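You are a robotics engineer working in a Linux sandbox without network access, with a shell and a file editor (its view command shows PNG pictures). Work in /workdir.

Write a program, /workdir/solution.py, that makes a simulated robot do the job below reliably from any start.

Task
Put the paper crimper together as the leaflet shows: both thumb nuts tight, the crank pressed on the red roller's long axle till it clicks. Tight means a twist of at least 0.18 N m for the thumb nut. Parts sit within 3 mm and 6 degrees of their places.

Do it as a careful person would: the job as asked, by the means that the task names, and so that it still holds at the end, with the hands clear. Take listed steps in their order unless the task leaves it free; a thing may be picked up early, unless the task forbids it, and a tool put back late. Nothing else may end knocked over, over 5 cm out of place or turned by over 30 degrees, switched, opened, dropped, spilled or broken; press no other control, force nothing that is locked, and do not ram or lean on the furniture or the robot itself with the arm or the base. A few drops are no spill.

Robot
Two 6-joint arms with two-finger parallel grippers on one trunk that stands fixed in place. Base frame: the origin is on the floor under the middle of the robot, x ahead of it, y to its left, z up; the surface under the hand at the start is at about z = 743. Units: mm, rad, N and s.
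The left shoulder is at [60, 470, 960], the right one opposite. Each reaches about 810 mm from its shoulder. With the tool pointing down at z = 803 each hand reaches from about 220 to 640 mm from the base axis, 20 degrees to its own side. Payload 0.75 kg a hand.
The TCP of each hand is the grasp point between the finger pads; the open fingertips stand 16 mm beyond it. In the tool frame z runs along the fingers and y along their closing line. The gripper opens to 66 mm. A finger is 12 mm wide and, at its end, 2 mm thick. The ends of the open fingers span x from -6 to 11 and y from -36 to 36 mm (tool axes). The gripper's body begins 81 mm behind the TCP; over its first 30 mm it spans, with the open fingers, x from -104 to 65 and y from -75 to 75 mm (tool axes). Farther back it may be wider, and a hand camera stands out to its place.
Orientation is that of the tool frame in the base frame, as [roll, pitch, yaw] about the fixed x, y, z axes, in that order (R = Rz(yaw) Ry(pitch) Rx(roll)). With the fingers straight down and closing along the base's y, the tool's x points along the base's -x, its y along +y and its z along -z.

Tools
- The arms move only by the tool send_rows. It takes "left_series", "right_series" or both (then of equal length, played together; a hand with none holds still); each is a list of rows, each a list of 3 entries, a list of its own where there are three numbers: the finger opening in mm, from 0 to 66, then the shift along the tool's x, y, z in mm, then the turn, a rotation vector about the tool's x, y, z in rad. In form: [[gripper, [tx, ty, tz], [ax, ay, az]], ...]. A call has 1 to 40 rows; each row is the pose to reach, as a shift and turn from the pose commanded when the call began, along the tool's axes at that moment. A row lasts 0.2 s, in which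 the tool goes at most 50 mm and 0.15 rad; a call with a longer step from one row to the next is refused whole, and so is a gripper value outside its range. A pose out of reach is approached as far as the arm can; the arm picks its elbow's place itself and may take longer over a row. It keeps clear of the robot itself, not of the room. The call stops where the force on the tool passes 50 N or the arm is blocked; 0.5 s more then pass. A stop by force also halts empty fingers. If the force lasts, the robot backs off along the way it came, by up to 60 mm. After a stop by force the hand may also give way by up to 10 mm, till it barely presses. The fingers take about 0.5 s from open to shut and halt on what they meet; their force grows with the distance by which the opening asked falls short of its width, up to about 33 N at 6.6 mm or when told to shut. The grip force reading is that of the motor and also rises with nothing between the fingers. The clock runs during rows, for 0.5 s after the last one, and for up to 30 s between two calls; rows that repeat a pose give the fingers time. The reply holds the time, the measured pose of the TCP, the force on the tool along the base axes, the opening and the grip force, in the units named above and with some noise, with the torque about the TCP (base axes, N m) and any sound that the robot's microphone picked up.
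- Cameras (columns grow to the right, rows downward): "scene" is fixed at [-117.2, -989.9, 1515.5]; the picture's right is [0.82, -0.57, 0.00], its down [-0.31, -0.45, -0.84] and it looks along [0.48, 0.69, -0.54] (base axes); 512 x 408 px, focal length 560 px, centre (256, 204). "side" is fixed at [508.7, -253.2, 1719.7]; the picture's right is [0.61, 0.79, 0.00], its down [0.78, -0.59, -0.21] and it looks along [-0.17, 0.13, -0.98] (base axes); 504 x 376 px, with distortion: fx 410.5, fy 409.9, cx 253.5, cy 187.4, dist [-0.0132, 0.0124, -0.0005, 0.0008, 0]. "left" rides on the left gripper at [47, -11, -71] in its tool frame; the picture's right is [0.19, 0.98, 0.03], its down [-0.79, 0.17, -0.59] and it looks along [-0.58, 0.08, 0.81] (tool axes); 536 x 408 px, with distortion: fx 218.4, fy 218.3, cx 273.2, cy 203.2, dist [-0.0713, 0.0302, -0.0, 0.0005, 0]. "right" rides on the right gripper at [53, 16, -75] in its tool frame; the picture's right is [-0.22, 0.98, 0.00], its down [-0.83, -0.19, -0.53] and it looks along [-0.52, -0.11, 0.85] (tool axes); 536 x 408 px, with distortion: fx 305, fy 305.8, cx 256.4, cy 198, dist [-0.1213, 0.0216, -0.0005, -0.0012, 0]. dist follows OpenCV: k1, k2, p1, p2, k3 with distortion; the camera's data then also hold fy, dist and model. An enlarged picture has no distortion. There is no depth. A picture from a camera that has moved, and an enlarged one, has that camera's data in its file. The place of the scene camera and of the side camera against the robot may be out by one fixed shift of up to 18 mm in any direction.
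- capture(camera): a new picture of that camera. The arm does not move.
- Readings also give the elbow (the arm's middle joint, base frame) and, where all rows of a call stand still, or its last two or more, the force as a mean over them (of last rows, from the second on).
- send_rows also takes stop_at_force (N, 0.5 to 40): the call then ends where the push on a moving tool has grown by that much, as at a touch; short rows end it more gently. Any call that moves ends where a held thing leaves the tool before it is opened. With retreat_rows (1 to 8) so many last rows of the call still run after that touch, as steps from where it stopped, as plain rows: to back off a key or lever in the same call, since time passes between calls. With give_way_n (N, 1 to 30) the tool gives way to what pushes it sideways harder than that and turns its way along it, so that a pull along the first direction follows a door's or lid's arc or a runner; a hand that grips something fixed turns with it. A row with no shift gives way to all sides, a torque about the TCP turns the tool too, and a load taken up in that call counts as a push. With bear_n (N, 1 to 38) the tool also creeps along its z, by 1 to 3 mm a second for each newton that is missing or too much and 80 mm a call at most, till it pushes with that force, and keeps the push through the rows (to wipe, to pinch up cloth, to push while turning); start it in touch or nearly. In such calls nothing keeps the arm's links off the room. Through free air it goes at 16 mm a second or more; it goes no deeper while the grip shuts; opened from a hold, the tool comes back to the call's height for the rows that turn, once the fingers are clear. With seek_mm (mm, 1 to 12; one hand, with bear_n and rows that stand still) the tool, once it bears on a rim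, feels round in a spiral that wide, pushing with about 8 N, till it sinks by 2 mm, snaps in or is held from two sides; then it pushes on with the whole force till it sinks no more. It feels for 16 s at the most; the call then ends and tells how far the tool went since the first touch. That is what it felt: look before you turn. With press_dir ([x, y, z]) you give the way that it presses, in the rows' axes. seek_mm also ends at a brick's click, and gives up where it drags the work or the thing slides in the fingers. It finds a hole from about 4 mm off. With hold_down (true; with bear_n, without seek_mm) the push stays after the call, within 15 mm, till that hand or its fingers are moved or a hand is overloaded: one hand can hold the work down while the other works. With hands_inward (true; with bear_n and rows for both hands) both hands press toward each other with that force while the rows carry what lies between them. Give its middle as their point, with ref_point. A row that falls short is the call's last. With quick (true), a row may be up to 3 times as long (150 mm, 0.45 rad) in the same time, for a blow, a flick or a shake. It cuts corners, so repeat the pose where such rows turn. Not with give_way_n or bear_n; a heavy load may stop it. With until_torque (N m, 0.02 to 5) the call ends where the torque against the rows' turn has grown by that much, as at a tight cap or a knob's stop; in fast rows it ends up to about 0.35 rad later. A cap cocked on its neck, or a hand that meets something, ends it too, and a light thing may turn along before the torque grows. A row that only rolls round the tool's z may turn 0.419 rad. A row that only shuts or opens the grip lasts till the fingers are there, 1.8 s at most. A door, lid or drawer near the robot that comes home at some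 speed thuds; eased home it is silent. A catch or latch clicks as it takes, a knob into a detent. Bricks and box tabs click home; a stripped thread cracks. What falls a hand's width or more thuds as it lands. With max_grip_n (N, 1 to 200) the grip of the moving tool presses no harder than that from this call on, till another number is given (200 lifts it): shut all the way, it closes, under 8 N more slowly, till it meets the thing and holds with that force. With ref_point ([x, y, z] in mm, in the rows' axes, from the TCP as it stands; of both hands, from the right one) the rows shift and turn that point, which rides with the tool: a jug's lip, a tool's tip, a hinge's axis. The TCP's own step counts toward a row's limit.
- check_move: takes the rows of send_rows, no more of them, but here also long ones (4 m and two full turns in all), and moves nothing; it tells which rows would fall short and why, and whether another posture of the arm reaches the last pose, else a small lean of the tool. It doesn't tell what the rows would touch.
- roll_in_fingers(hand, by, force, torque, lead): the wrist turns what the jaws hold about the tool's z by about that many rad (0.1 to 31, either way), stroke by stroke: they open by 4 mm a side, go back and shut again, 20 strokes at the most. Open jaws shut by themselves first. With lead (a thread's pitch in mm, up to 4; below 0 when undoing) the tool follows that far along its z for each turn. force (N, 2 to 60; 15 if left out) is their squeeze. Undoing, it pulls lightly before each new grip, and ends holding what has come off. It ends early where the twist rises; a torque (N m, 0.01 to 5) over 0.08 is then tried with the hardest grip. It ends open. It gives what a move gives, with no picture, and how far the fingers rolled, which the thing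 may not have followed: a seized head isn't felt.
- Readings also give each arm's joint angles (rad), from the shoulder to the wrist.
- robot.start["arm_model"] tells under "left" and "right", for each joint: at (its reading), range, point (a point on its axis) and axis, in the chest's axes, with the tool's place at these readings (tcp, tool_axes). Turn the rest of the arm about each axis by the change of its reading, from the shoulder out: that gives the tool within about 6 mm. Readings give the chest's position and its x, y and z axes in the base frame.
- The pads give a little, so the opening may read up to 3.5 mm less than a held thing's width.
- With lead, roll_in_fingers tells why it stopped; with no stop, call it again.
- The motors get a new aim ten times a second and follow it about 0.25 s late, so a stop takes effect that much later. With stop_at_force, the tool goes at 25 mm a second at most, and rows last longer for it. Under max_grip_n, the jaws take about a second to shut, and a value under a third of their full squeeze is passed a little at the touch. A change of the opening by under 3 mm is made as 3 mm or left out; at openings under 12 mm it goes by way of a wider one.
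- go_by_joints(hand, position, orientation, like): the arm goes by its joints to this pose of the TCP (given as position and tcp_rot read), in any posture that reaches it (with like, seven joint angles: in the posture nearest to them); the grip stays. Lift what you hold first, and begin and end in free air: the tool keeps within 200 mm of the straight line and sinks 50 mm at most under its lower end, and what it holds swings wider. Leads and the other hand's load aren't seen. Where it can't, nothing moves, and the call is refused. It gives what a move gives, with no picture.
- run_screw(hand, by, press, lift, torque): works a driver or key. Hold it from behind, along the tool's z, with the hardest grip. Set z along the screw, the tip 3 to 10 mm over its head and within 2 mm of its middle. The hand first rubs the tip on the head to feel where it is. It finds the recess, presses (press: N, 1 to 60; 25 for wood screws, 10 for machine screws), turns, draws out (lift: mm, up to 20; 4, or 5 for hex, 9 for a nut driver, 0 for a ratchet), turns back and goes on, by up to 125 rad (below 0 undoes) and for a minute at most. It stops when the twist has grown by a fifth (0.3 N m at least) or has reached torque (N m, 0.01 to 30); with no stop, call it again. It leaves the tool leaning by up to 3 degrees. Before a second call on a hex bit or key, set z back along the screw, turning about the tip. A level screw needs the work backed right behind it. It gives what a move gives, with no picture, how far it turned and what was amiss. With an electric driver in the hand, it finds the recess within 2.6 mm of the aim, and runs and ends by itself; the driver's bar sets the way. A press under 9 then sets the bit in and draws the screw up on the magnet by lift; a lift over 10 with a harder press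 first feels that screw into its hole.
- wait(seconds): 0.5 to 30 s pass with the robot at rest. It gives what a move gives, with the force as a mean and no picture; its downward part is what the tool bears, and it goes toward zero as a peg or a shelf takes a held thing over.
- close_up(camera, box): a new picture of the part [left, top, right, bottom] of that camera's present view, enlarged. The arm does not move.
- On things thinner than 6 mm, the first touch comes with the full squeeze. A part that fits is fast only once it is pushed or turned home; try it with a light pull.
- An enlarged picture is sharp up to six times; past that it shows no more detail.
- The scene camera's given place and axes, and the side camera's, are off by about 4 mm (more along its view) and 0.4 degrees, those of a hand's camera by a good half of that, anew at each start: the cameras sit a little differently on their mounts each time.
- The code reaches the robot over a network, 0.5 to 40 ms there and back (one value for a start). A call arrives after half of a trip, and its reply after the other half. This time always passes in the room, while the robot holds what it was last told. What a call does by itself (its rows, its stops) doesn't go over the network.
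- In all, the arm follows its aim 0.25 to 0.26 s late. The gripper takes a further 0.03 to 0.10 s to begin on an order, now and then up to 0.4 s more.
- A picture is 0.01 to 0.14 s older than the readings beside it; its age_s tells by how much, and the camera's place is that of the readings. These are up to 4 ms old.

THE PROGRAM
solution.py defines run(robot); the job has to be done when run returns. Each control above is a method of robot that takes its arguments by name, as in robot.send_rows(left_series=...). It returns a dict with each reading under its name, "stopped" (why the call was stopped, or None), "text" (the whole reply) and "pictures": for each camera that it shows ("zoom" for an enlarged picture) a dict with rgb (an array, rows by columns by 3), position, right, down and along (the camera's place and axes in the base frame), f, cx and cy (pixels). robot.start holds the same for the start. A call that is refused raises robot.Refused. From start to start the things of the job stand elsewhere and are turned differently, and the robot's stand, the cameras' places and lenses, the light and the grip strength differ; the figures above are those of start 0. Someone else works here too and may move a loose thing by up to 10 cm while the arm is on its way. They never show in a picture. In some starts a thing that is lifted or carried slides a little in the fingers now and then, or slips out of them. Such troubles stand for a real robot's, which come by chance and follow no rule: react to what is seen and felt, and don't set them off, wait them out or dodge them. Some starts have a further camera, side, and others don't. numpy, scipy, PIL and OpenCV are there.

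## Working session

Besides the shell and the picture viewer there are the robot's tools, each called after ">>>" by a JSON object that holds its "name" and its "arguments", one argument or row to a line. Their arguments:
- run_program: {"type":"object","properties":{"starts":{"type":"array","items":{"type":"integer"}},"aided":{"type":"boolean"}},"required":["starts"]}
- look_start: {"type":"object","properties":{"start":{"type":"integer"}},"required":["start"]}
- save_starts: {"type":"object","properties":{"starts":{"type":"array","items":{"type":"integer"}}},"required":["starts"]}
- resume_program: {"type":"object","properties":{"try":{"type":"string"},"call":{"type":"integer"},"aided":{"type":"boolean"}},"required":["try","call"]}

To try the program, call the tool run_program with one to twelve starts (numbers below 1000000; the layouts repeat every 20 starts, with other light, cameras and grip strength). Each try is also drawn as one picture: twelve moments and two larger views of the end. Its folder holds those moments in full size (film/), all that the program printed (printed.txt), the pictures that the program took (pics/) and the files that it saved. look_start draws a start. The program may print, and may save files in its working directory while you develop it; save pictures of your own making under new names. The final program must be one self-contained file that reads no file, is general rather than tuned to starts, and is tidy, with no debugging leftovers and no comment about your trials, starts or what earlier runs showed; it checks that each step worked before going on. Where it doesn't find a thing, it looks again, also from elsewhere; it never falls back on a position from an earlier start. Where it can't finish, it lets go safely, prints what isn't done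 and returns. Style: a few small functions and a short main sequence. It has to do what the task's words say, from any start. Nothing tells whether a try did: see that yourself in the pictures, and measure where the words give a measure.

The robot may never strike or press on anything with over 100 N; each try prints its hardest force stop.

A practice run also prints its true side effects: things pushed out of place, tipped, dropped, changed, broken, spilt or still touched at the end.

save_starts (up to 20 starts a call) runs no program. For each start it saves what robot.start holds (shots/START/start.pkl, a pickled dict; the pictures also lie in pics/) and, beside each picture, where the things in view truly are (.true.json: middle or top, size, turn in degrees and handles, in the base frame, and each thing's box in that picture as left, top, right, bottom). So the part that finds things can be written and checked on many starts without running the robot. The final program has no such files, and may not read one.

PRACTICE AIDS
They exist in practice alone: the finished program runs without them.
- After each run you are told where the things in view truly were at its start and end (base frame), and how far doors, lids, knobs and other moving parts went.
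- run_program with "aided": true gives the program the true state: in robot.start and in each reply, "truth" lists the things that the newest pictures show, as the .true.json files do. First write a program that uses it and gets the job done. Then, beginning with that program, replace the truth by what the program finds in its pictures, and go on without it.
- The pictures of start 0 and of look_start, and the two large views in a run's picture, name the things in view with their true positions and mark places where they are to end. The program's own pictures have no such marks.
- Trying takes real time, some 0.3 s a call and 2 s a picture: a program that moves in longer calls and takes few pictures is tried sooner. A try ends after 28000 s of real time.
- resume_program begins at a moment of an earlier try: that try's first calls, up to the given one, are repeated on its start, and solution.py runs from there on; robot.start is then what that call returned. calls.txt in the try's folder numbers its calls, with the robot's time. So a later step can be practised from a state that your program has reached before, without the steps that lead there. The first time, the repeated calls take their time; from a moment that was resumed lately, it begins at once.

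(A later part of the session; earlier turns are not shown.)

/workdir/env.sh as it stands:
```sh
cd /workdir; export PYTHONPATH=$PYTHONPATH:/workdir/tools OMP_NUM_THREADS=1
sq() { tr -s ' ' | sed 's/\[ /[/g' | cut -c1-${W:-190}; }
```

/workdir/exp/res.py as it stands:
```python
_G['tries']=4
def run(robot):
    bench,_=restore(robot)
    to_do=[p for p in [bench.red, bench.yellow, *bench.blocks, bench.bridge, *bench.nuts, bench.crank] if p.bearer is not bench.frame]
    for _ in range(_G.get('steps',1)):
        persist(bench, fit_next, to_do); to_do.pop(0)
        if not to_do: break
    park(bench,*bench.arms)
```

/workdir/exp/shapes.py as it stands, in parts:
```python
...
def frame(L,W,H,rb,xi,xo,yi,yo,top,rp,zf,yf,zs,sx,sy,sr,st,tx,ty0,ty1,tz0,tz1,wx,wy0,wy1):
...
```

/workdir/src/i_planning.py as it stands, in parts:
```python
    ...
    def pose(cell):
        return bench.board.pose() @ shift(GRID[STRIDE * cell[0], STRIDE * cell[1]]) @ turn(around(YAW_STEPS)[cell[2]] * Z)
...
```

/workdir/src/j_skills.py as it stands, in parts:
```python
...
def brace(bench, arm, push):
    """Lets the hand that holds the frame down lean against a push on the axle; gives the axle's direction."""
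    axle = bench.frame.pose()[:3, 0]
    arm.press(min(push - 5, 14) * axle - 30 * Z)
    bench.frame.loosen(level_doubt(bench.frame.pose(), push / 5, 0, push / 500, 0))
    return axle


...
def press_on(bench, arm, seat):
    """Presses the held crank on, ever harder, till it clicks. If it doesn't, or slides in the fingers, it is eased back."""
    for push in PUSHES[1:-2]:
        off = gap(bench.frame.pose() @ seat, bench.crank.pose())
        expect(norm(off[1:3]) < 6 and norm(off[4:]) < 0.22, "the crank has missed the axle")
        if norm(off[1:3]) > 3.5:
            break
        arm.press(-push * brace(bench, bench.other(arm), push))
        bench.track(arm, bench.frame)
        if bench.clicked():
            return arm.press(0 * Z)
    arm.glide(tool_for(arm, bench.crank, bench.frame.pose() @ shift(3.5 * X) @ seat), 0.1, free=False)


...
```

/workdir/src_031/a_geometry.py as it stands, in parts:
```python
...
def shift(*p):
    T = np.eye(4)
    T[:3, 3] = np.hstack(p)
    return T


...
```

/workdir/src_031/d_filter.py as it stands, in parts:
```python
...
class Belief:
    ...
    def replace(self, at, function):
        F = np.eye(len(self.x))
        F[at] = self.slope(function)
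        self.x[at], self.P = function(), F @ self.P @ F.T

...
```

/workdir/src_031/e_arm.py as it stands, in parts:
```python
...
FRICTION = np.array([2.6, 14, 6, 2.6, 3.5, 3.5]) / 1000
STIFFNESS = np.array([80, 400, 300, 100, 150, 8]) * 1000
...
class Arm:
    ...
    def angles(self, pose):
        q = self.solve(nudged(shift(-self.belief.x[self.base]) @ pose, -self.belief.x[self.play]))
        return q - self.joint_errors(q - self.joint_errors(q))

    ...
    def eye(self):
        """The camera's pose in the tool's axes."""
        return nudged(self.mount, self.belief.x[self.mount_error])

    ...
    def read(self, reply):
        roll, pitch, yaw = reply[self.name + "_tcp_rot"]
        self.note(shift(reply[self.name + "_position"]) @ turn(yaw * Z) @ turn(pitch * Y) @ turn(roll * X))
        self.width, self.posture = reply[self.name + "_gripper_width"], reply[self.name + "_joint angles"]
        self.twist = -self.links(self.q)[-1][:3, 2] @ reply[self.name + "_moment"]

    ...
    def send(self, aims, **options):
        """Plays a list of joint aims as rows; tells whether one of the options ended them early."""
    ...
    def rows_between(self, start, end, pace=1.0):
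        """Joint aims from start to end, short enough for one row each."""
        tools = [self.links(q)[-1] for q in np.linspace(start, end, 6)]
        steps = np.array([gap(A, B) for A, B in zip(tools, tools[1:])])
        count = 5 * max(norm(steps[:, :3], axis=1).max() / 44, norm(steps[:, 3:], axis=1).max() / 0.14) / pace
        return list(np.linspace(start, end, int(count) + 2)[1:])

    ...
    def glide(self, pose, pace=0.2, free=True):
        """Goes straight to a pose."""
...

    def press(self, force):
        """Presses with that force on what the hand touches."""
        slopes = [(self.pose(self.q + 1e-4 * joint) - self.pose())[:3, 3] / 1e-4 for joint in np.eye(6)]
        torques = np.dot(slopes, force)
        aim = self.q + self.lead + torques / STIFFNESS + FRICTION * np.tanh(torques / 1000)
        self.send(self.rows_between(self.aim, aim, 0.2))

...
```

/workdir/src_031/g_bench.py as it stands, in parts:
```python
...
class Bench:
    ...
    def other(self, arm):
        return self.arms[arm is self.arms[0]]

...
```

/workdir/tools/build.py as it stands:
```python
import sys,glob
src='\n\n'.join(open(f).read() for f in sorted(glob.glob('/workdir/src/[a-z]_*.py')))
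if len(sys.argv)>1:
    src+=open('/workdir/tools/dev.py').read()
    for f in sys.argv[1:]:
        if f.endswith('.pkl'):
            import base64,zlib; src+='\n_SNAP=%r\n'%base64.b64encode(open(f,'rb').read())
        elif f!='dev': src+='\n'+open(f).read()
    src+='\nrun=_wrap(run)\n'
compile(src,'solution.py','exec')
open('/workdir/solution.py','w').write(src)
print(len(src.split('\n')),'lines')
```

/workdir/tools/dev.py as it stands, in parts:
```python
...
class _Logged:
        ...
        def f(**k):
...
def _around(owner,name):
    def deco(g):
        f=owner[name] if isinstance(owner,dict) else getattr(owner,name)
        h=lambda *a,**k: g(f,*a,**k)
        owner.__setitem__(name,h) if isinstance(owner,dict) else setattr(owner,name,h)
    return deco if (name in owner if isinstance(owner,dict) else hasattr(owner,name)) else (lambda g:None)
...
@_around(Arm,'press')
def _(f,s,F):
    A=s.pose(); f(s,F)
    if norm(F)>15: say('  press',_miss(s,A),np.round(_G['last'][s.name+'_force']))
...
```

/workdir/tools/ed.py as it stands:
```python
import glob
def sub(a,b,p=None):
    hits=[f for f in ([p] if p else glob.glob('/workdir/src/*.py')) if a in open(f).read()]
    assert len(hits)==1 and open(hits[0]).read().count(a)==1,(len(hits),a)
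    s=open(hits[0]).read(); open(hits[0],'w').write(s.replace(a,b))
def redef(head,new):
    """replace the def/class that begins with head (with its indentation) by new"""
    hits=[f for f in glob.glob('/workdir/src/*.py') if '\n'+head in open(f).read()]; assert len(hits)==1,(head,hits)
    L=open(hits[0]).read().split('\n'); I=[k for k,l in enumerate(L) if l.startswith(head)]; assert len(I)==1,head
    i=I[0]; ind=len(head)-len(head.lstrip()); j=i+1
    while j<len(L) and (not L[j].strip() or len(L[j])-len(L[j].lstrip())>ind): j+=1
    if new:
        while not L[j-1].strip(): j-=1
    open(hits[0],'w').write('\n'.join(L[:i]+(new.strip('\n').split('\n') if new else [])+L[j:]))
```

```bash
. /workdir/env.sh; cd /workdir; tools/lg 33 200 0 90 | cut -c1-150
```

```text
[0] SNAP at_crank 694
[4] saw crank met 0.69 shown 1.00 chi 1 off [0.2 0.2 0.4 -0.4 0.5 0.3]
[5] examine crank [579. 79. 761.] 0.65 1.00
[5] saw crank met 0.65 shown 1.00 chi 0 off [0. 0. 0.2 0.3 1.1 0.]
[7] saw crank met 0.63 shown 1.00 chi 1 off [0.4 0.9 -0.8 -0.2 -0.5 0.1]
[7] PLAN crank left [538.6 79.4 760.8] up [-0. -0. 1.] w 17.3 lean [-5.9 7.9] [-0. -9.9] place [475. 175.]
[9] saw crank met 0.63 shown 1.00 chi 4 off [-0.3 -0. -1.3 -0.8 -0.9 0.4]
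[10] glide [0.1 0.4 -0.4 -0.1 0.1 0.2] [-9. 7. 2.]
[11] saw crank met 0.66 shown 1.00 chi 4 off [0.3 0.3 -0.6 -0.5 -0. -0.1]
[12] glide [-0.7 0.8 0.3 0.4 0.2 -0.] [-10. 7. 1.]
[13] glide [-0.8 -0.1 -1.1 0.2 0.2 -0.2] [-2. 3. 2.]
[14] glide [0.1 -0.4 -0.9 -0.2 0.3 0.] [-3. 2. 2.]
[15] grip 16.2
[16] glide [0.2 0.9 -3.2 0.3 0.1 0.4] [4. -2. -4.]
[18] saw crank met 0.75 shown 0.82 chi 5 off [-0.2 0. 0.2 2.8 3.9 0.]
[19] glide [1.6 -0.7 1. -0.5 0. -0.2] [1. 0. 2.]
[20] glide [1.2 0.7 1.8 -0.2 0. -0.1] [1. -0. 3.]
[21] glide [1.1 -0.7 1.6 -0.3 -0.4 0.] [1. 1. 2.]
[23] glide [0.3 0.2 -0. 0.1 -0. -0.1] [3. -2. -5.]
[24] glide [-0.2 0.5 -1.4 0.4 0.2 -0.1] [1. -0. -4.]
[25] glide [-0.3 0.5 0.2 0.1 0.1 -0.1] [2. -1. -4.]
[27] saw crank met 0.61 shown 1.00 chi 0 off [0.4 0.5 -0.5 0.3 0.1 0.3]
[28] examine crank [443. 199. 761.] 0.63 1.00
[28] saw crank met 0.63 shown 1.00 chi 0 off [-0. -0. -1.5 0.4 -0. -0.]
[30] saw crank met 0.70 shown 1.00 chi 1 off [0.1 0.1 0.4 -0.1 0.7 0.2]
[30] PLAN crank left [476.2 174.7 760.8] up [-0. -0. 1.] w 17.3 lean [-0.1 28.5] [28.5 -0.] seat [333. -18.]
[32] saw crank met 0.65 shown 1.00 chi 1 off [-0.7 -0.4 -0.6 0.4 0.4 -0.1]
[33] glide [0.6 0.4 -0.1 0.2 -0.4 -0.] [-6. 2. 2.]
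[34] saw crank met 0.65 shown 1.00 chi 2 off [-0.7 0.1 -0.4 0.4 0.4 -0.1]
[35] glide [-0.6 -0.5 -0.3 -0.2 -0.1 -0.1] [-5. 3. 2.]
[36] glide [0.1 -0.4 0.1 -0.2 0.1 0.1] [-6. 1. 2.]
[37] glide [0. -1.3 0.8 -0.3 0.2 0.1] [-0. 0. 4.]
[38] grip 16.2
[39] glide [0.2 0.2 0.1 0.2 0.2 0.1] [0. 0. -5.]
[41] saw crank met 0.63 shown 0.82 chi 1 off [-0.1 -0.1 -0.4 0.5 1. -0.1]
[42] saw frame met 0.76 shown 0.20 chi 4 off [-0.8 -0.1 1. 0.1 0.2 -0.4]
[44] saw frame met 0.86 shown 0.20 chi 3 off [0.8 -0.3 -0.3 -0.2 -0.1 0.4]
[45] glide [0.2 1.4 -1.7 -0.1 0. -0.2] [-6. 6. 2.]
[46] glide [-0.1 1.1 -0.7 0.4 -0.1 0.1] [-4. 5. 1.]
[47] saw crank met 0.71 shown 0.81 chi 3 off [-1.7 0.5 1.5 0.5 0.9 -0.7]
[51] saw frame met 0.86 shown 0.26 chi 1 off [-0.5 0.1 -0.3 0.1 -0. -0.]
[52] glide [1.2 1.2 -0.8 0.1 -0.2 -0.4] [1. 1. 4.]
[53] glide [1.1 1.5 4.1 0.1 -0. -0.1] [-2. -2. 11.]
[54] press [-0.1 0.1 -0.3 0.1 -0.1 0.1] [3. -2. 24.]
[55] saw frame met 0.75 shown 0.17 chi 2 off [-0.8 -1.1 -0.3 0. 0.3 0.3]
[56] saw crank met 0.68 shown 0.82 chi 1 off [0.1 -0. 0. 0.1 0.3 0.3]
[57] glide [0.7 0.8 -0.9 -0. 0.2 -0.2] [-4. 5. 2.]
[58] glide [-0.6 0.1 -0.2 -0.1 0. -0.1] [-4. 5. 1.]
[59] glide [0.1 0.3 -0.4 0. -0.1 -0.1] [-4. 5. 1.]
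[60] glide [0.1 1. -0.1 -0.1 0. -0.1] [-5. 6. 1.]
[61] press [-0.1 0.1 -0. -0. -0. -0.] [4. -2. 28.]
[62] TEXT the left tool went since the first touch: [-0.2, -1.2, 0.2]|heard: snap|stopped in row 2 (left hand): it sank and bears again, or is held fr
[63] anchor [-0.1 0. 0.1 0. 0.1 -0.1] [-2. 2. -1.]
[64] anchor [-0.1 -0.2 0.2 -0.1 0. -0.] [-3. -4. -0.]
[65] saw frame met 0.82 shown 0.22 chi 1 off [-0.8 1.2 -0. 0.1 0. -0.7]
[67] glide [0.2 -0. -0.4 0.2 -0. -0.1] [4. -7. -5.]
[68] glide [0.2 -0.3 0.4 0. -0.1 -0.2] [6. -6. -4.]
[69] glide [1. -0.3 1.5 0.1 -0. -0.] [5. -6. -4.]
[70] anchor [0. 0. 0. 0. 0. 0.] [-3. -2. -0.]
[71] grip 0.0
[72] glide [-0.2 -0.1 0.2 -0.1 0. 0.1] [0. -1. -5.]
[78] MISSED False crank by right ['0.27/0.90', '0.23/1.00', '0.24/0.76']
[79] saw frame met 0.73 shown 0.45 chi 7 off [0.2 0.1 -0.2 0.4 0.4 0.3]
[80] rate crank [22 22 25 27 33 37 35 36 40 36 32 30 33 30 26 27 23 29 31 58 55 26 25 26 22 22 25 27 33 37 35 36 40 36 32 30 33 30 26 27 23 29 31 58 5
 31 58 55 26 25 26]
[81] saw crank met 0.51 shown 0.91 chi 6 off [-3.3 8.5 0.5 7.9 -0.4 -3.4]
[81] SITS crank True let go at [-0.6 0.2 -0.2 68.1 -1.1 -0.1] seen [-1.7 2. 0.4 0. -0.7 -1.4]
[83] cpu 21.78
```

```bash
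. /workdir/env.sh; cd /workdir; cat > exp/weak.py <<'E'
@_around(globals(),'feel_on')
def _(f,b,arm):
    n=_G['n']=_G.get('n',0)+1; F=b.frame.pose(); axle=F[:3,0]; P=arm.pose()
    if n==1:
        for d in (8*axle,8*axle+6*Z,1*axle+6*Z): arm.glide(shift(d)@P,0.1,free=False)
        return f(b,arm)
    b.sounds.clear()
    for d in (3,6,8): arm.glide(shift(-d*axle)@P,0.1,free=False)
    return False
E
python tools/build.py exp/res.py exp/weak.py runs/031_start215/snap_at_crank.pkl
```

```text
1927 lines
```

>>> {"name": "resume_program", "arguments": {
  "try": "031_start215",
  "call": 666
}}

```text
start 215: the program ran to its end; ended at 1168 s after 66 calls; force stops 0; side effects: none; picture: runs/034_start215/film.png
truly, at the start (base frame, mm): crimper frame middle [507.0, -47.0, 808.0], turned -76.0 degrees; red fluted roller middle [304.0, 144.0, 756.0], turned 10.0 degrees; yellow fluted roller middle [393.0, 159.0, 756.0], turned 2.0 degrees; bearing block middle [381.0, 27.0, 754.0], turned 84.0 degrees; bearing block middle [420.0, -93.0, 754.0], turned 159.0 degrees; top bridge middle [531.0, -281.0, 753.0], turned -84.0 degrees; thumb nut middle [445.0, -223.0, 748.0], turned -97.0 degrees; thumb nut middle [392.0, -201.0, 748.0], turned -146.0 degrees; hand crank middle [477.0, 155.0, 750.0], turned -140.0 degrees; purple project board middle [407.0, -79.0, 741.0], turned -87.0 degrees
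truly, at the end (base frame, mm): crimper frame middle [302.0, -67.0, 808.0], turned 103.0 degrees; red fluted roller middle [300.0, -59.0, 795.0], turned 13.0 degrees; yellow fluted roller middle [302.0, -68.0, 825.0], turned -167.0 degrees; bearing block middle [288.0, -4.0, 841.0], turned 103.0 degrees; bearing block middle [317.0, -131.0, 841.0], turned 103.0 degrees; top bridge middle [303.0, -67.0, 858.0], turned -77.0 degrees; thumb nut middle [276.0, -6.0, 869.0], turned -37.0 degrees; thumb nut middle [329.0, -129.0, 869.0], turned -53.0 degrees; hand crank middle [281.0, 31.0, 778.0], turned 13.0 degrees
```

```bash
. /workdir/env.sh; cd /workdir; tools/lg 34 215 36 90 | cut -c1-170
```

```text
[36] glide [0.8 0.3 -0.6 0.1 0.2 -0.] [-3. 4. 2.]
[37] glide [1.4 0.1 0.2 0.1 0.1 0.1] [-2. 5. 1.]
[38] glide [0.2 -1.1 0.1 -0.1 -0.1 0.1] [5. -6. -4.]
[39] glide [-0.1 0.5 -0.5 0.1 0. 0.2] [-4. 5. 2.]
[40] glide [-0. -0. -0.5 -0. -0. 0.2] [-3. 5. 2.]
[41] glide [0.1 -0.1 -0.4 -0. -0.2 -0.4] [4. -7. -4.]
[42] glide [1. 0.5 -1.2 0.1 -0.2 0.] [1. -3. -6.]
[43] glide [0.2 1.8 -1.2 0.4 0.1 0.1] [-5. 6. 2.]
[44] press [-0. 0. -0.1 0. 0. 0.] [5. -3. 28.]
[45] TEXT the left tool went since the first touch: [2.7, -17.7, -2.1]|heard: snap|stopped in row 2 (left hand): it sank and bears again, or is held from two sides*
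[46] anchor [0.2 0.1 0.3 0.1 -0.2 -0.3] [1. 1. -2.]
[47] anchor [0. 0. 0. 0. 0. 0.] [2. 1. 2.]
[48] saw frame met 0.80 shown 0.26 chi 0 off [-0.8 0.9 -0.1 0. -0.1 -0.1]
[50] glide [1. 0.4 -0.6 -0.1 -0.2 -0.2] [4. -6. -4.]
[51] glide [1.3 -0.3 1.2 -0.2 -0.2 0.1] [4. -6. -4.]
[52] glide [-0.9 0.3 -0. -0. -0.3 -0.2] [5. -5. -3.]
[53] anchor [0. 0. 0. 0. 0. 0.] [2. 2. 2.]
[54] grip 0.0
[55] glide [-0.6 -1.1 0.1 0. -0.3 0.] [0. 2. -4.]
[61] MISSED False crank by left ['0.30/1.00', '0.26/1.00', '0.19/0.81']
[62] saw frame met 0.73 shown 0.53 chi 2 off [0.4 -0.2 -0.5 -0.2 0. -0.]
[63] rate crank [26 21 21 19 21 23 27 22 27 28 24 20 27 25 22 28 23 61 62 25 29 22 22 23 26 21 21 19 21 23 27 22 27 28 24 20 27 25 22 28 23 61 62 25 29 22 22 23 26 21 21 
 62 25 29 22 22 23]
[64] saw crank met 0.65 shown 1.00 chi 1 off [0. -0.9 0.1 -6.4 0.1 0.9]
[64] SITS crank True let go at [-0.6 -1.4 -0.2 111. -1.5 -2.4] seen [-0.2 -0.5 0.2 -0. 0.1 0.7]
[66] cpu 16.76
```

```bash
. /workdir/env.sh; cd /workdir; sed -i 's/+6\*Z/+10*Z/g' exp/weak.py; python tools/build.py exp/res.py exp/weak.py runs/031_start215/snap_at_crank.pkl
```

```text
1927 lines
```

>>> {"name": "resume_program", "arguments": {
  "try": "031_start215",
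  "call": 666
}}

```text
start 215: the program ran to its end; ended at 1190 s after 91 calls; force stops 0; side effects: none; picture: runs/035_start215/film.png
truly, at the start (base frame, mm): crimper frame middle [507.0, -47.0, 808.0], turned -76.0 degrees; red fluted roller middle [304.0, 144.0, 756.0], turned 10.0 degrees; yellow fluted roller middle [393.0, 159.0, 756.0], turned 2.0 degrees; bearing block middle [381.0, 27.0, 754.0], turned 84.0 degrees; bearing block middle [420.0, -93.0, 754.0], turned 159.0 degrees; top bridge middle [531.0, -281.0, 753.0], turned -84.0 degrees; thumb nut middle [445.0, -223.0, 748.0], turned -97.0 degrees; thumb nut middle [392.0, -201.0, 748.0], turned -146.0 degrees; hand crank middle [477.0, 155.0, 750.0], turned -140.0 degrees; purple project board middle [407.0, -79.0, 741.0], turned -87.0 degrees
truly, at the end (base frame, mm): crimper frame middle [302.0, -67.0, 808.0], turned 103.0 degrees; red fluted roller middle [300.0, -58.0, 795.0], turned 13.0 degrees; yellow fluted roller middle [303.0, -67.0, 825.0], turned -167.0 degrees; bearing block middle [287.0, -3.0, 841.0], turned 103.0 degrees; bearing block middle [316.0, -131.0, 841.0], turned 103.0 degrees; top bridge middle [303.0, -67.0, 858.0], turned -77.0 degrees; thumb nut middle [276.0, -6.0, 869.0], turned -37.0 degrees; thumb nut middle [328.0, -129.0, 869.0], turned -53.0 degrees; hand crank middle [279.0, 31.0, 778.0], turned -167.0 degrees
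```

```bash
. /workdir/env.sh; cd /workdir; tools/lg 35 215 43 80 | cut -c1-170; python tools/build.py dev
```

```text
[43] press [0. 0.1 -0.1 -0. -0. -0.] [5. -2. 28.]
[44] TEXT the left tool went since the first touch: [0.7, -1.4, -0.2]
[45] anchor [-0. 0.2 -0.2 0.1 -0.2 -0.4] [-0. 3. -0.]
[46] anchor [-0. -0.4 0.6 0.1 -0.1 0.] [0. -2. 5.]
[47] saw frame met 0.82 shown 0.26 chi 1 off [-1.7 0.8 -0.5 0. 0. -0.3]
[48] saw crank met 0.57 shown 0.88 chi 2 off [0.3 -0. 0.3 -1.1 -0.2 0.3]
[49] glide [0.2 -1. -0.2 -0. -0.3 -0.2] [5. -8. -4.]
[50] saw frame met 0.75 shown 0.23 chi 2 off [0.3 -0.3 0.4 0.1 0.3 0.2]
[51] saw crank met 0.55 shown 0.88 chi 1 off [0.1 0. 0.2 -1. -0. 0.3]
[52] glide [0.2 -1.1 0.1 -0. -0.2 0.] [-4. 5. 1.]
[53] glide [-0. 1.1 -0.2 0. -0. -0.] [-5. 10. 4.]
[54] glide [0. 1.6 -0.1 0.1 0.1 -0.1] [-5. 7. 4.]
[55] glide [-0.7 0.1 0.1 0.2 0.2 -0.2] [-4. 4. 2.]
[56] glide [-0.1 0.1 -0.2 0.1 0.1 -0.3] [-4. 4. 4.]
[57] glide [-0.1 -0.1 -0.1 -0.1 -0.2 -0.2] [-3. 4. 3.]
[58] press [-0.1 0.4 -0.7 0.2 -0.2 0.] [7. -4. 31.]
[59] press [0.9 -4.6 2.7 -0.6 -0.6 -0.1] [-2. 6. -10.]
[60] saw frame met 0.83 shown 0.31 chi 2 off [-0.6 -0.4 -0.7 -0.2 0. -0.]
[61] press [-0.1 0.1 0. 0. -0. -0.] [6. -8. 30.]
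[62] press [-0.2 -1.2 -0.2 0.2 -0.1 0.5] [-3. 13. -11.]
[63] saw frame met 0.82 shown 0.28 chi 1 off [-0.4 0.2 -0.5 -0. -0. 0.]
[64] press [0. 0. 0. 0. 0. 0.] [5. -8. 29.]
[65] press [0.1 -0.3 0. 0.1 -0.1 0.1] [-4. 18. -12.]
[66] saw frame met 0.81 shown 0.29 chi 0 off [-0.4 0. -0.2 -0. -0. 0.]
[67] press [0. 0. 0. 0. 0. 0.] [4. -9. 30.]
[68] press [-0. -0.1 0. 0. -0.1 0.1] [-6. 21. -11.]
[69] saw frame met 0.82 shown 0.29 chi 0 off [-0.2 -0. -0.1 0. -0. -0.]
[70] press [0. 0. 0. 0. 0. 0.] [5. -10. 30.]
[71] TEXT heard: snap
[71] press [0.1 -1.1 -0.2 0.2 -0.4 0.2] [-8. 25. -12.]
[72] saw frame met 0.83 shown 0.28 chi 0 off [-0.3 -0.1 -0.3 0. -0. 0.1]
[75] glide [-0.3 -0.5 -0.5 -0.1 0.4 -0.2] [3. -6. -5.]
[76] glide [0.1 -0.4 -0.4 -0. 0.3 -0.3] [4. -6. -5.]
[77] glide [0.7 -0.3 1. 0. 0.2 0.] [4. -5. -4.]
[78] anchor [-0. -0.1 0.2 0.1 -0.1 0.1] [0. -0. 4.]
[79] grip 0.0
[80] glide [-0.8 0.2 -0.5 0.2 -0.4 0.2] [0. 1. -3.]
1906 lines
```

```bash
. /workdir/env.sh; cd /workdir; cat > /tmp/e.py <<'E'
import sys; sys.path+=['/workdir/tools']
from ed import *
redef('    def press(','''
    def press(self, force, sliding=False):
        """Presses with that force on what the hand touches. Where that is to slide, friction opposes the joints' motion."""
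        slopes = [(self.pose(self.q + 1e-4 * joint) - self.pose())[:3, 3] / 1e-4 for joint in np.eye(6)]
        torques, motion = np.dot(slopes, force), self.angles(shift(force / 10) @ self.pose()) - self.q
        aim = self.q + self.lead + torques / STIFFNESS + FRICTION * np.tanh(motion / 0.0005 if sliding else torques / 1000)
        self.send(self.rows_between(self.aim, aim, 0.2))
''')
sub('''        arm.press(-push * brace(bench, bench.other(arm), push))
        bench.track''','''        arm.press(-push * brace(bench, bench.other(arm), push), sliding=True)
        bench.track''')
sub('''            arm.press(-push * brace(bench, bench.other(arm), push))
''','''            arm.press(-push * brace(bench, bench.other(arm), push), sliding=True)
''')
E
python /tmp/e.py; python tools/build.py exp/res.py exp/weak.py runs/031_start215/snap_at_crank.pkl
```

```text
1927 lines
```

>>> {"name": "resume_program", "arguments": {
  "try": "031_start215",
  "call": 666
}}

```text
start 215: the program ran to its end; ended at 1163 s after 65 calls; force stops 0; side effects: none; picture: runs/036_start215/film.png
truly, at the start (base frame, mm): crimper frame middle [507.0, -47.0, 808.0], turned -76.0 degrees; red fluted roller middle [304.0, 144.0, 756.0], turned 10.0 degrees; yellow fluted roller middle [393.0, 159.0, 756.0], turned 2.0 degrees; bearing block middle [381.0, 27.0, 754.0], turned 84.0 degrees; bearing block middle [420.0, -93.0, 754.0], turned 159.0 degrees; top bridge middle [531.0, -281.0, 753.0], turned -84.0 degrees; thumb nut middle [445.0, -223.0, 748.0], turned -97.0 degrees; thumb nut middle [392.0, -201.0, 748.0], turned -146.0 degrees; hand crank middle [477.0, 155.0, 750.0], turned -140.0 degrees; purple project board middle [407.0, -79.0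, 741.0], turned -87.0 degrees
truly, at the end (base frame, mm): crimper frame middle [302.0, -67.0, 808.0], turned 103.0 degrees; red fluted roller middle [300.0, -58.0, 795.0], turned 13.0 degrees; yellow fluted roller middle [302.0, -67.0, 825.0], turned -167.0 degrees; bearing block middle [287.0, -3.0, 841.0], turned 103.0 degrees; bearing block middle [317.0, -131.0, 841.0], turned 103.0 degrees; top bridge middle [303.0, -67.0, 858.0], turned -77.0 degrees; thumb nut middle [276.0, -6.0, 869.0], turned -37.0 degrees; thumb nut middle [329.0, -128.0, 869.0], turned -53.0 degrees; hand crank middle [278.0, 31.0, 778.0], turned -167.0 degrees
```

```bash
. /workdir/env.sh; cd /workdir; tools/lg 36 215 40 48 | cut -c1-170; sed -i 's/if n==1:/if n==0:/' exp/weak.py; python tools/build.py exp/res.py exp/weak.py runs/031_start215/snap_at_crank.pkl
```

```text
[40] glide [0.4 -1.2 -0.7 -0.1 -0.1 0.1] [5. -6. -5.]
[41] glide [0.4 -0.8 -0.2 -0.3 -0.1 -0.1] [4. -6. -5.]
[42] glide [0.3 0.1 -0.7 -0.2 0.1 0.] [-5. 5. 1.]
[43] press [0. 0. 0. 0. 0. 0.] [5. -0. 29.]
[44] TEXT the left tool went since the first touch: [2.2, -17.5, -1.4]|heard: snap|stopped in row 2 (left hand): it sank and bears again, or is held from two sides*
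[45] anchor [0.4 0.1 0.1 -0.1 -0. -0.1] [-1. 2. -0.]
[46] anchor [0.1 0.1 -0. -0. -0. -0.] [0. -0. 2.]
[47] saw frame met 0.82 shown 0.32 chi 0 off [-0.7 0.4 -0.3 -0.1 -0. 0.2]
1927 lines
```

>>> {"name": "resume_program", "arguments": {
  "try": "031_start215",
  "call": 666
}}

```text
start 215: the program ran to its end; ended at 1124 s after 52 calls; force stops 0; side effects: crimper bridge is still touched; crimper crank is still touched; picture: runs/037_start215/film.png
truly, at the start (base frame, mm): crimper frame middle [507.0, -47.0, 808.0], turned -76.0 degrees; red fluted roller middle [304.0, 144.0, 756.0], turned 10.0 degrees; yellow fluted roller middle [393.0, 159.0, 756.0], turned 2.0 degrees; bearing block middle [381.0, 27.0, 754.0], turned 84.0 degrees; bearing block middle [420.0, -93.0, 754.0], turned 159.0 degrees; top bridge middle [531.0, -281.0, 753.0], turned -84.0 degrees; thumb nut middle [445.0, -223.0, 748.0], turned -97.0 degrees; thumb nut middle [392.0, -201.0, 748.0], turned -146.0 degrees; hand crank middle [477.0, 155.0, 750.0], turned -140.0 degrees; purple project board middle [407.0, -79.0, 741.0], turned -87.0 degrees
truly, at the end (base frame, mm): crimper frame middle [302.0, -67.0, 808.0], turned 103.0 degrees; red fluted roller middle [300.0, -58.0, 795.0], turned 13.0 degrees; yellow fluted roller middle [302.0, -68.0, 824.0], turned -167.0 degrees; bearing block middle [317.0, -131.0, 841.0], turned 103.0 degrees; top bridge middle [303.0, -66.0, 858.0], turned -77.0 degrees; thumb nut middle [276.0, -6.0, 869.0], turned -37.0 degrees; thumb nut middle [328.0, -128.0, 869.0], turned -53.0 degrees; hand crank middle [263.0, 33.0, 799.0], turned -168.0 degrees; purple project board middle [407.0, -79.0, 741.0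], turned -87.0 degrees; crimper leaflet middle [727.0, -53.0, 865.0], turned -99.0 degrees
EXC                   ~^^^^^^^^^^
TypeError: _() got an unexpected keyword argument 'sliding'
```

```bash
. /workdir/env.sh; cd /workdir; python - <<'E'
s=open('tools/dev.py').read()
s=s.replace('''def _(f,s,F):
    A=s.pose(); f(s,F)''','''def _(f,s,F,**k):
    A=s.pose(); f(s,F,**k)''')
open('tools/dev.py','w').write(s)
E
grep -n -A3 "Arm,'press'" tools/dev.py; python tools/build.py exp/res.py exp/weak.py runs/031_start215/snap_at_crank.pkl
```

```text
129:@_around(Arm,'press')
130-def _(f,s,F,**k):
131-    A=s.pose(); f(s,F,**k)
132-    if norm(F)>15: say('  press',_miss(s,A),np.round(_G['last'][s.name+'_force']))
1927 lines
```

>>> {"name": "resume_program", "arguments": {
  "try": "031_start215",
  "call": 666
}}

```text
start 215: the program ran to its end; ended at 1160 s after 81 calls; force stops 0; side effects: none; picture: runs/038_start215/film.png
truly, at the start (base frame, mm): crimper frame middle [507.0, -47.0, 808.0], turned -76.0 degrees; red fluted roller middle [304.0, 144.0, 756.0], turned 10.0 degrees; yellow fluted roller middle [393.0, 159.0, 756.0], turned 2.0 degrees; bearing block middle [381.0, 27.0, 754.0], turned 84.0 degrees; bearing block middle [420.0, -93.0, 754.0], turned 159.0 degrees; top bridge middle [531.0, -281.0, 753.0], turned -84.0 degrees; thumb nut middle [445.0, -223.0, 748.0], turned -97.0 degrees; thumb nut middle [392.0, -201.0, 748.0], turned -146.0 degrees; hand crank middle [477.0, 155.0, 750.0], turned -140.0 degrees; purple project board middle [407.0, -79.0, 741.0], turned -87.0 degrees
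truly, at the end (base frame, mm): crimper frame middle [302.0, -66.0, 808.0], turned 103.0 degrees; red fluted roller middle [300.0, -57.0, 795.0], turned 13.0 degrees; yellow fluted roller middle [302.0, -66.0, 825.0], turned -167.0 degrees; bearing block middle [288.0, -3.0, 841.0], turned 103.0 degrees; bearing block middle [316.0, -130.0, 841.0], turned 103.0 degrees; top bridge middle [303.0, -66.0, 858.0], turned -77.0 degrees; thumb nut middle [276.0, -5.0, 869.0], turned -37.0 degrees; thumb nut middle [328.0, -128.0, 869.0], turned -53.0 degrees; hand crank middle [281.0, 32.0, 778.0], turned 12.0 degrees
```

```bash
. /workdir/env.sh; cd /workdir; tools/lg 38 215 38 64 | cut -c1-170; python tools/build.py dev
```

```text
[38] glide [-1. 0.6 -1.1 0.2 -0.2 -0.] [-4. 5. 1.]
[39] glide [0.2 -0. 0.3 -0. -0.1 -0.3] [-2. 3. 0.]
[40] glide [-0. -0.1 -0.5 0.1 0.1 -0.2] [-4. 4. 1.]
[41] glide [0.3 1.4 -0.4 0.2 -0. -0.2] [-6. 9. 4.]
[42] glide [-0.6 2.8 0. 0.1 0. -0.2] [-6. 14. 8.]
[43] glide [-1.1 5.5 -0.1 0.4 0.3 -0.3] [-10. 20. 11.]
[44] glide [-1.3 7.2 -0.1 0.6 0.3 -0.6] [-12. 25. 15.]
[45] glide [1.2 -1. -0.3 0.2 -0.2 -0.1] [5. -5. -4.]
[46] saw frame met 0.75 shown 0.23 chi 1 off [-0.5 0.1 -0.2 -0.1 0.3 -0.1]
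[47] saw crank met 0.58 shown 0.83 chi 1 off [0.2 -0.1 0. 0.4 0.5 0.5]
[48] glide [0.1 -0.1 -0. 0.2 -0.1 -0.1] [-3. 5. 2.]
[49] glide [1. 0.5 0.4 0.3 0.1 0.2] [-4. 4. 1.]
[50] glide [0.7 -0.2 0.3 -0.3 -0.3 0.1] [-2. 3. 1.]
[51] glide [-0.7 0.9 0.2 0.1 0.3 0.1] [-4. 5. 2.]
[52] glide [0. 0.1 -0.5 0.1 0. -0.] [-4. 5. 2.]
[53] glide [-0.9 -0.1 -0.2 0.1 0. 0.1] [-3. 6. 1.]
[54] press [-0.1 0.2 -0. 0.1 -0. 0.] [7. -4. 27.]
[55] press [0.3 -4. 1.6 -0.4 -0.3 -0.] [-1. 9. -1.]
[56] saw frame met 0.78 shown 0.28 chi 1 off [-1. 0. -0.4 -0.2 0.2 -0.1]
[57] press [-0.1 0.2 -0. 0.1 -0.1 0.1] [5. -9. 30.]
[58] press [0.4 -1.1 -0.3 -0.1 -0.1 0.2] [-6. 17. -1.]
[59] saw frame met 0.77 shown 0.29 chi 0 off [-0.1 -0. 0. -0. 0.1 -0.]
[60] press [0. -0. 0. -0. -0. 0.1] [7. -9. 31.]
[61] TEXT heard: snap
[61] press [0.1 -0.8 -0.7 0.1 -0. 0.1] [-6. 21. -1.]
[62] saw frame met 0.75 shown 0.29 chi 0 off [-0.4 0.2 -0.2 0. 0.1 0.1]
1906 lines
```

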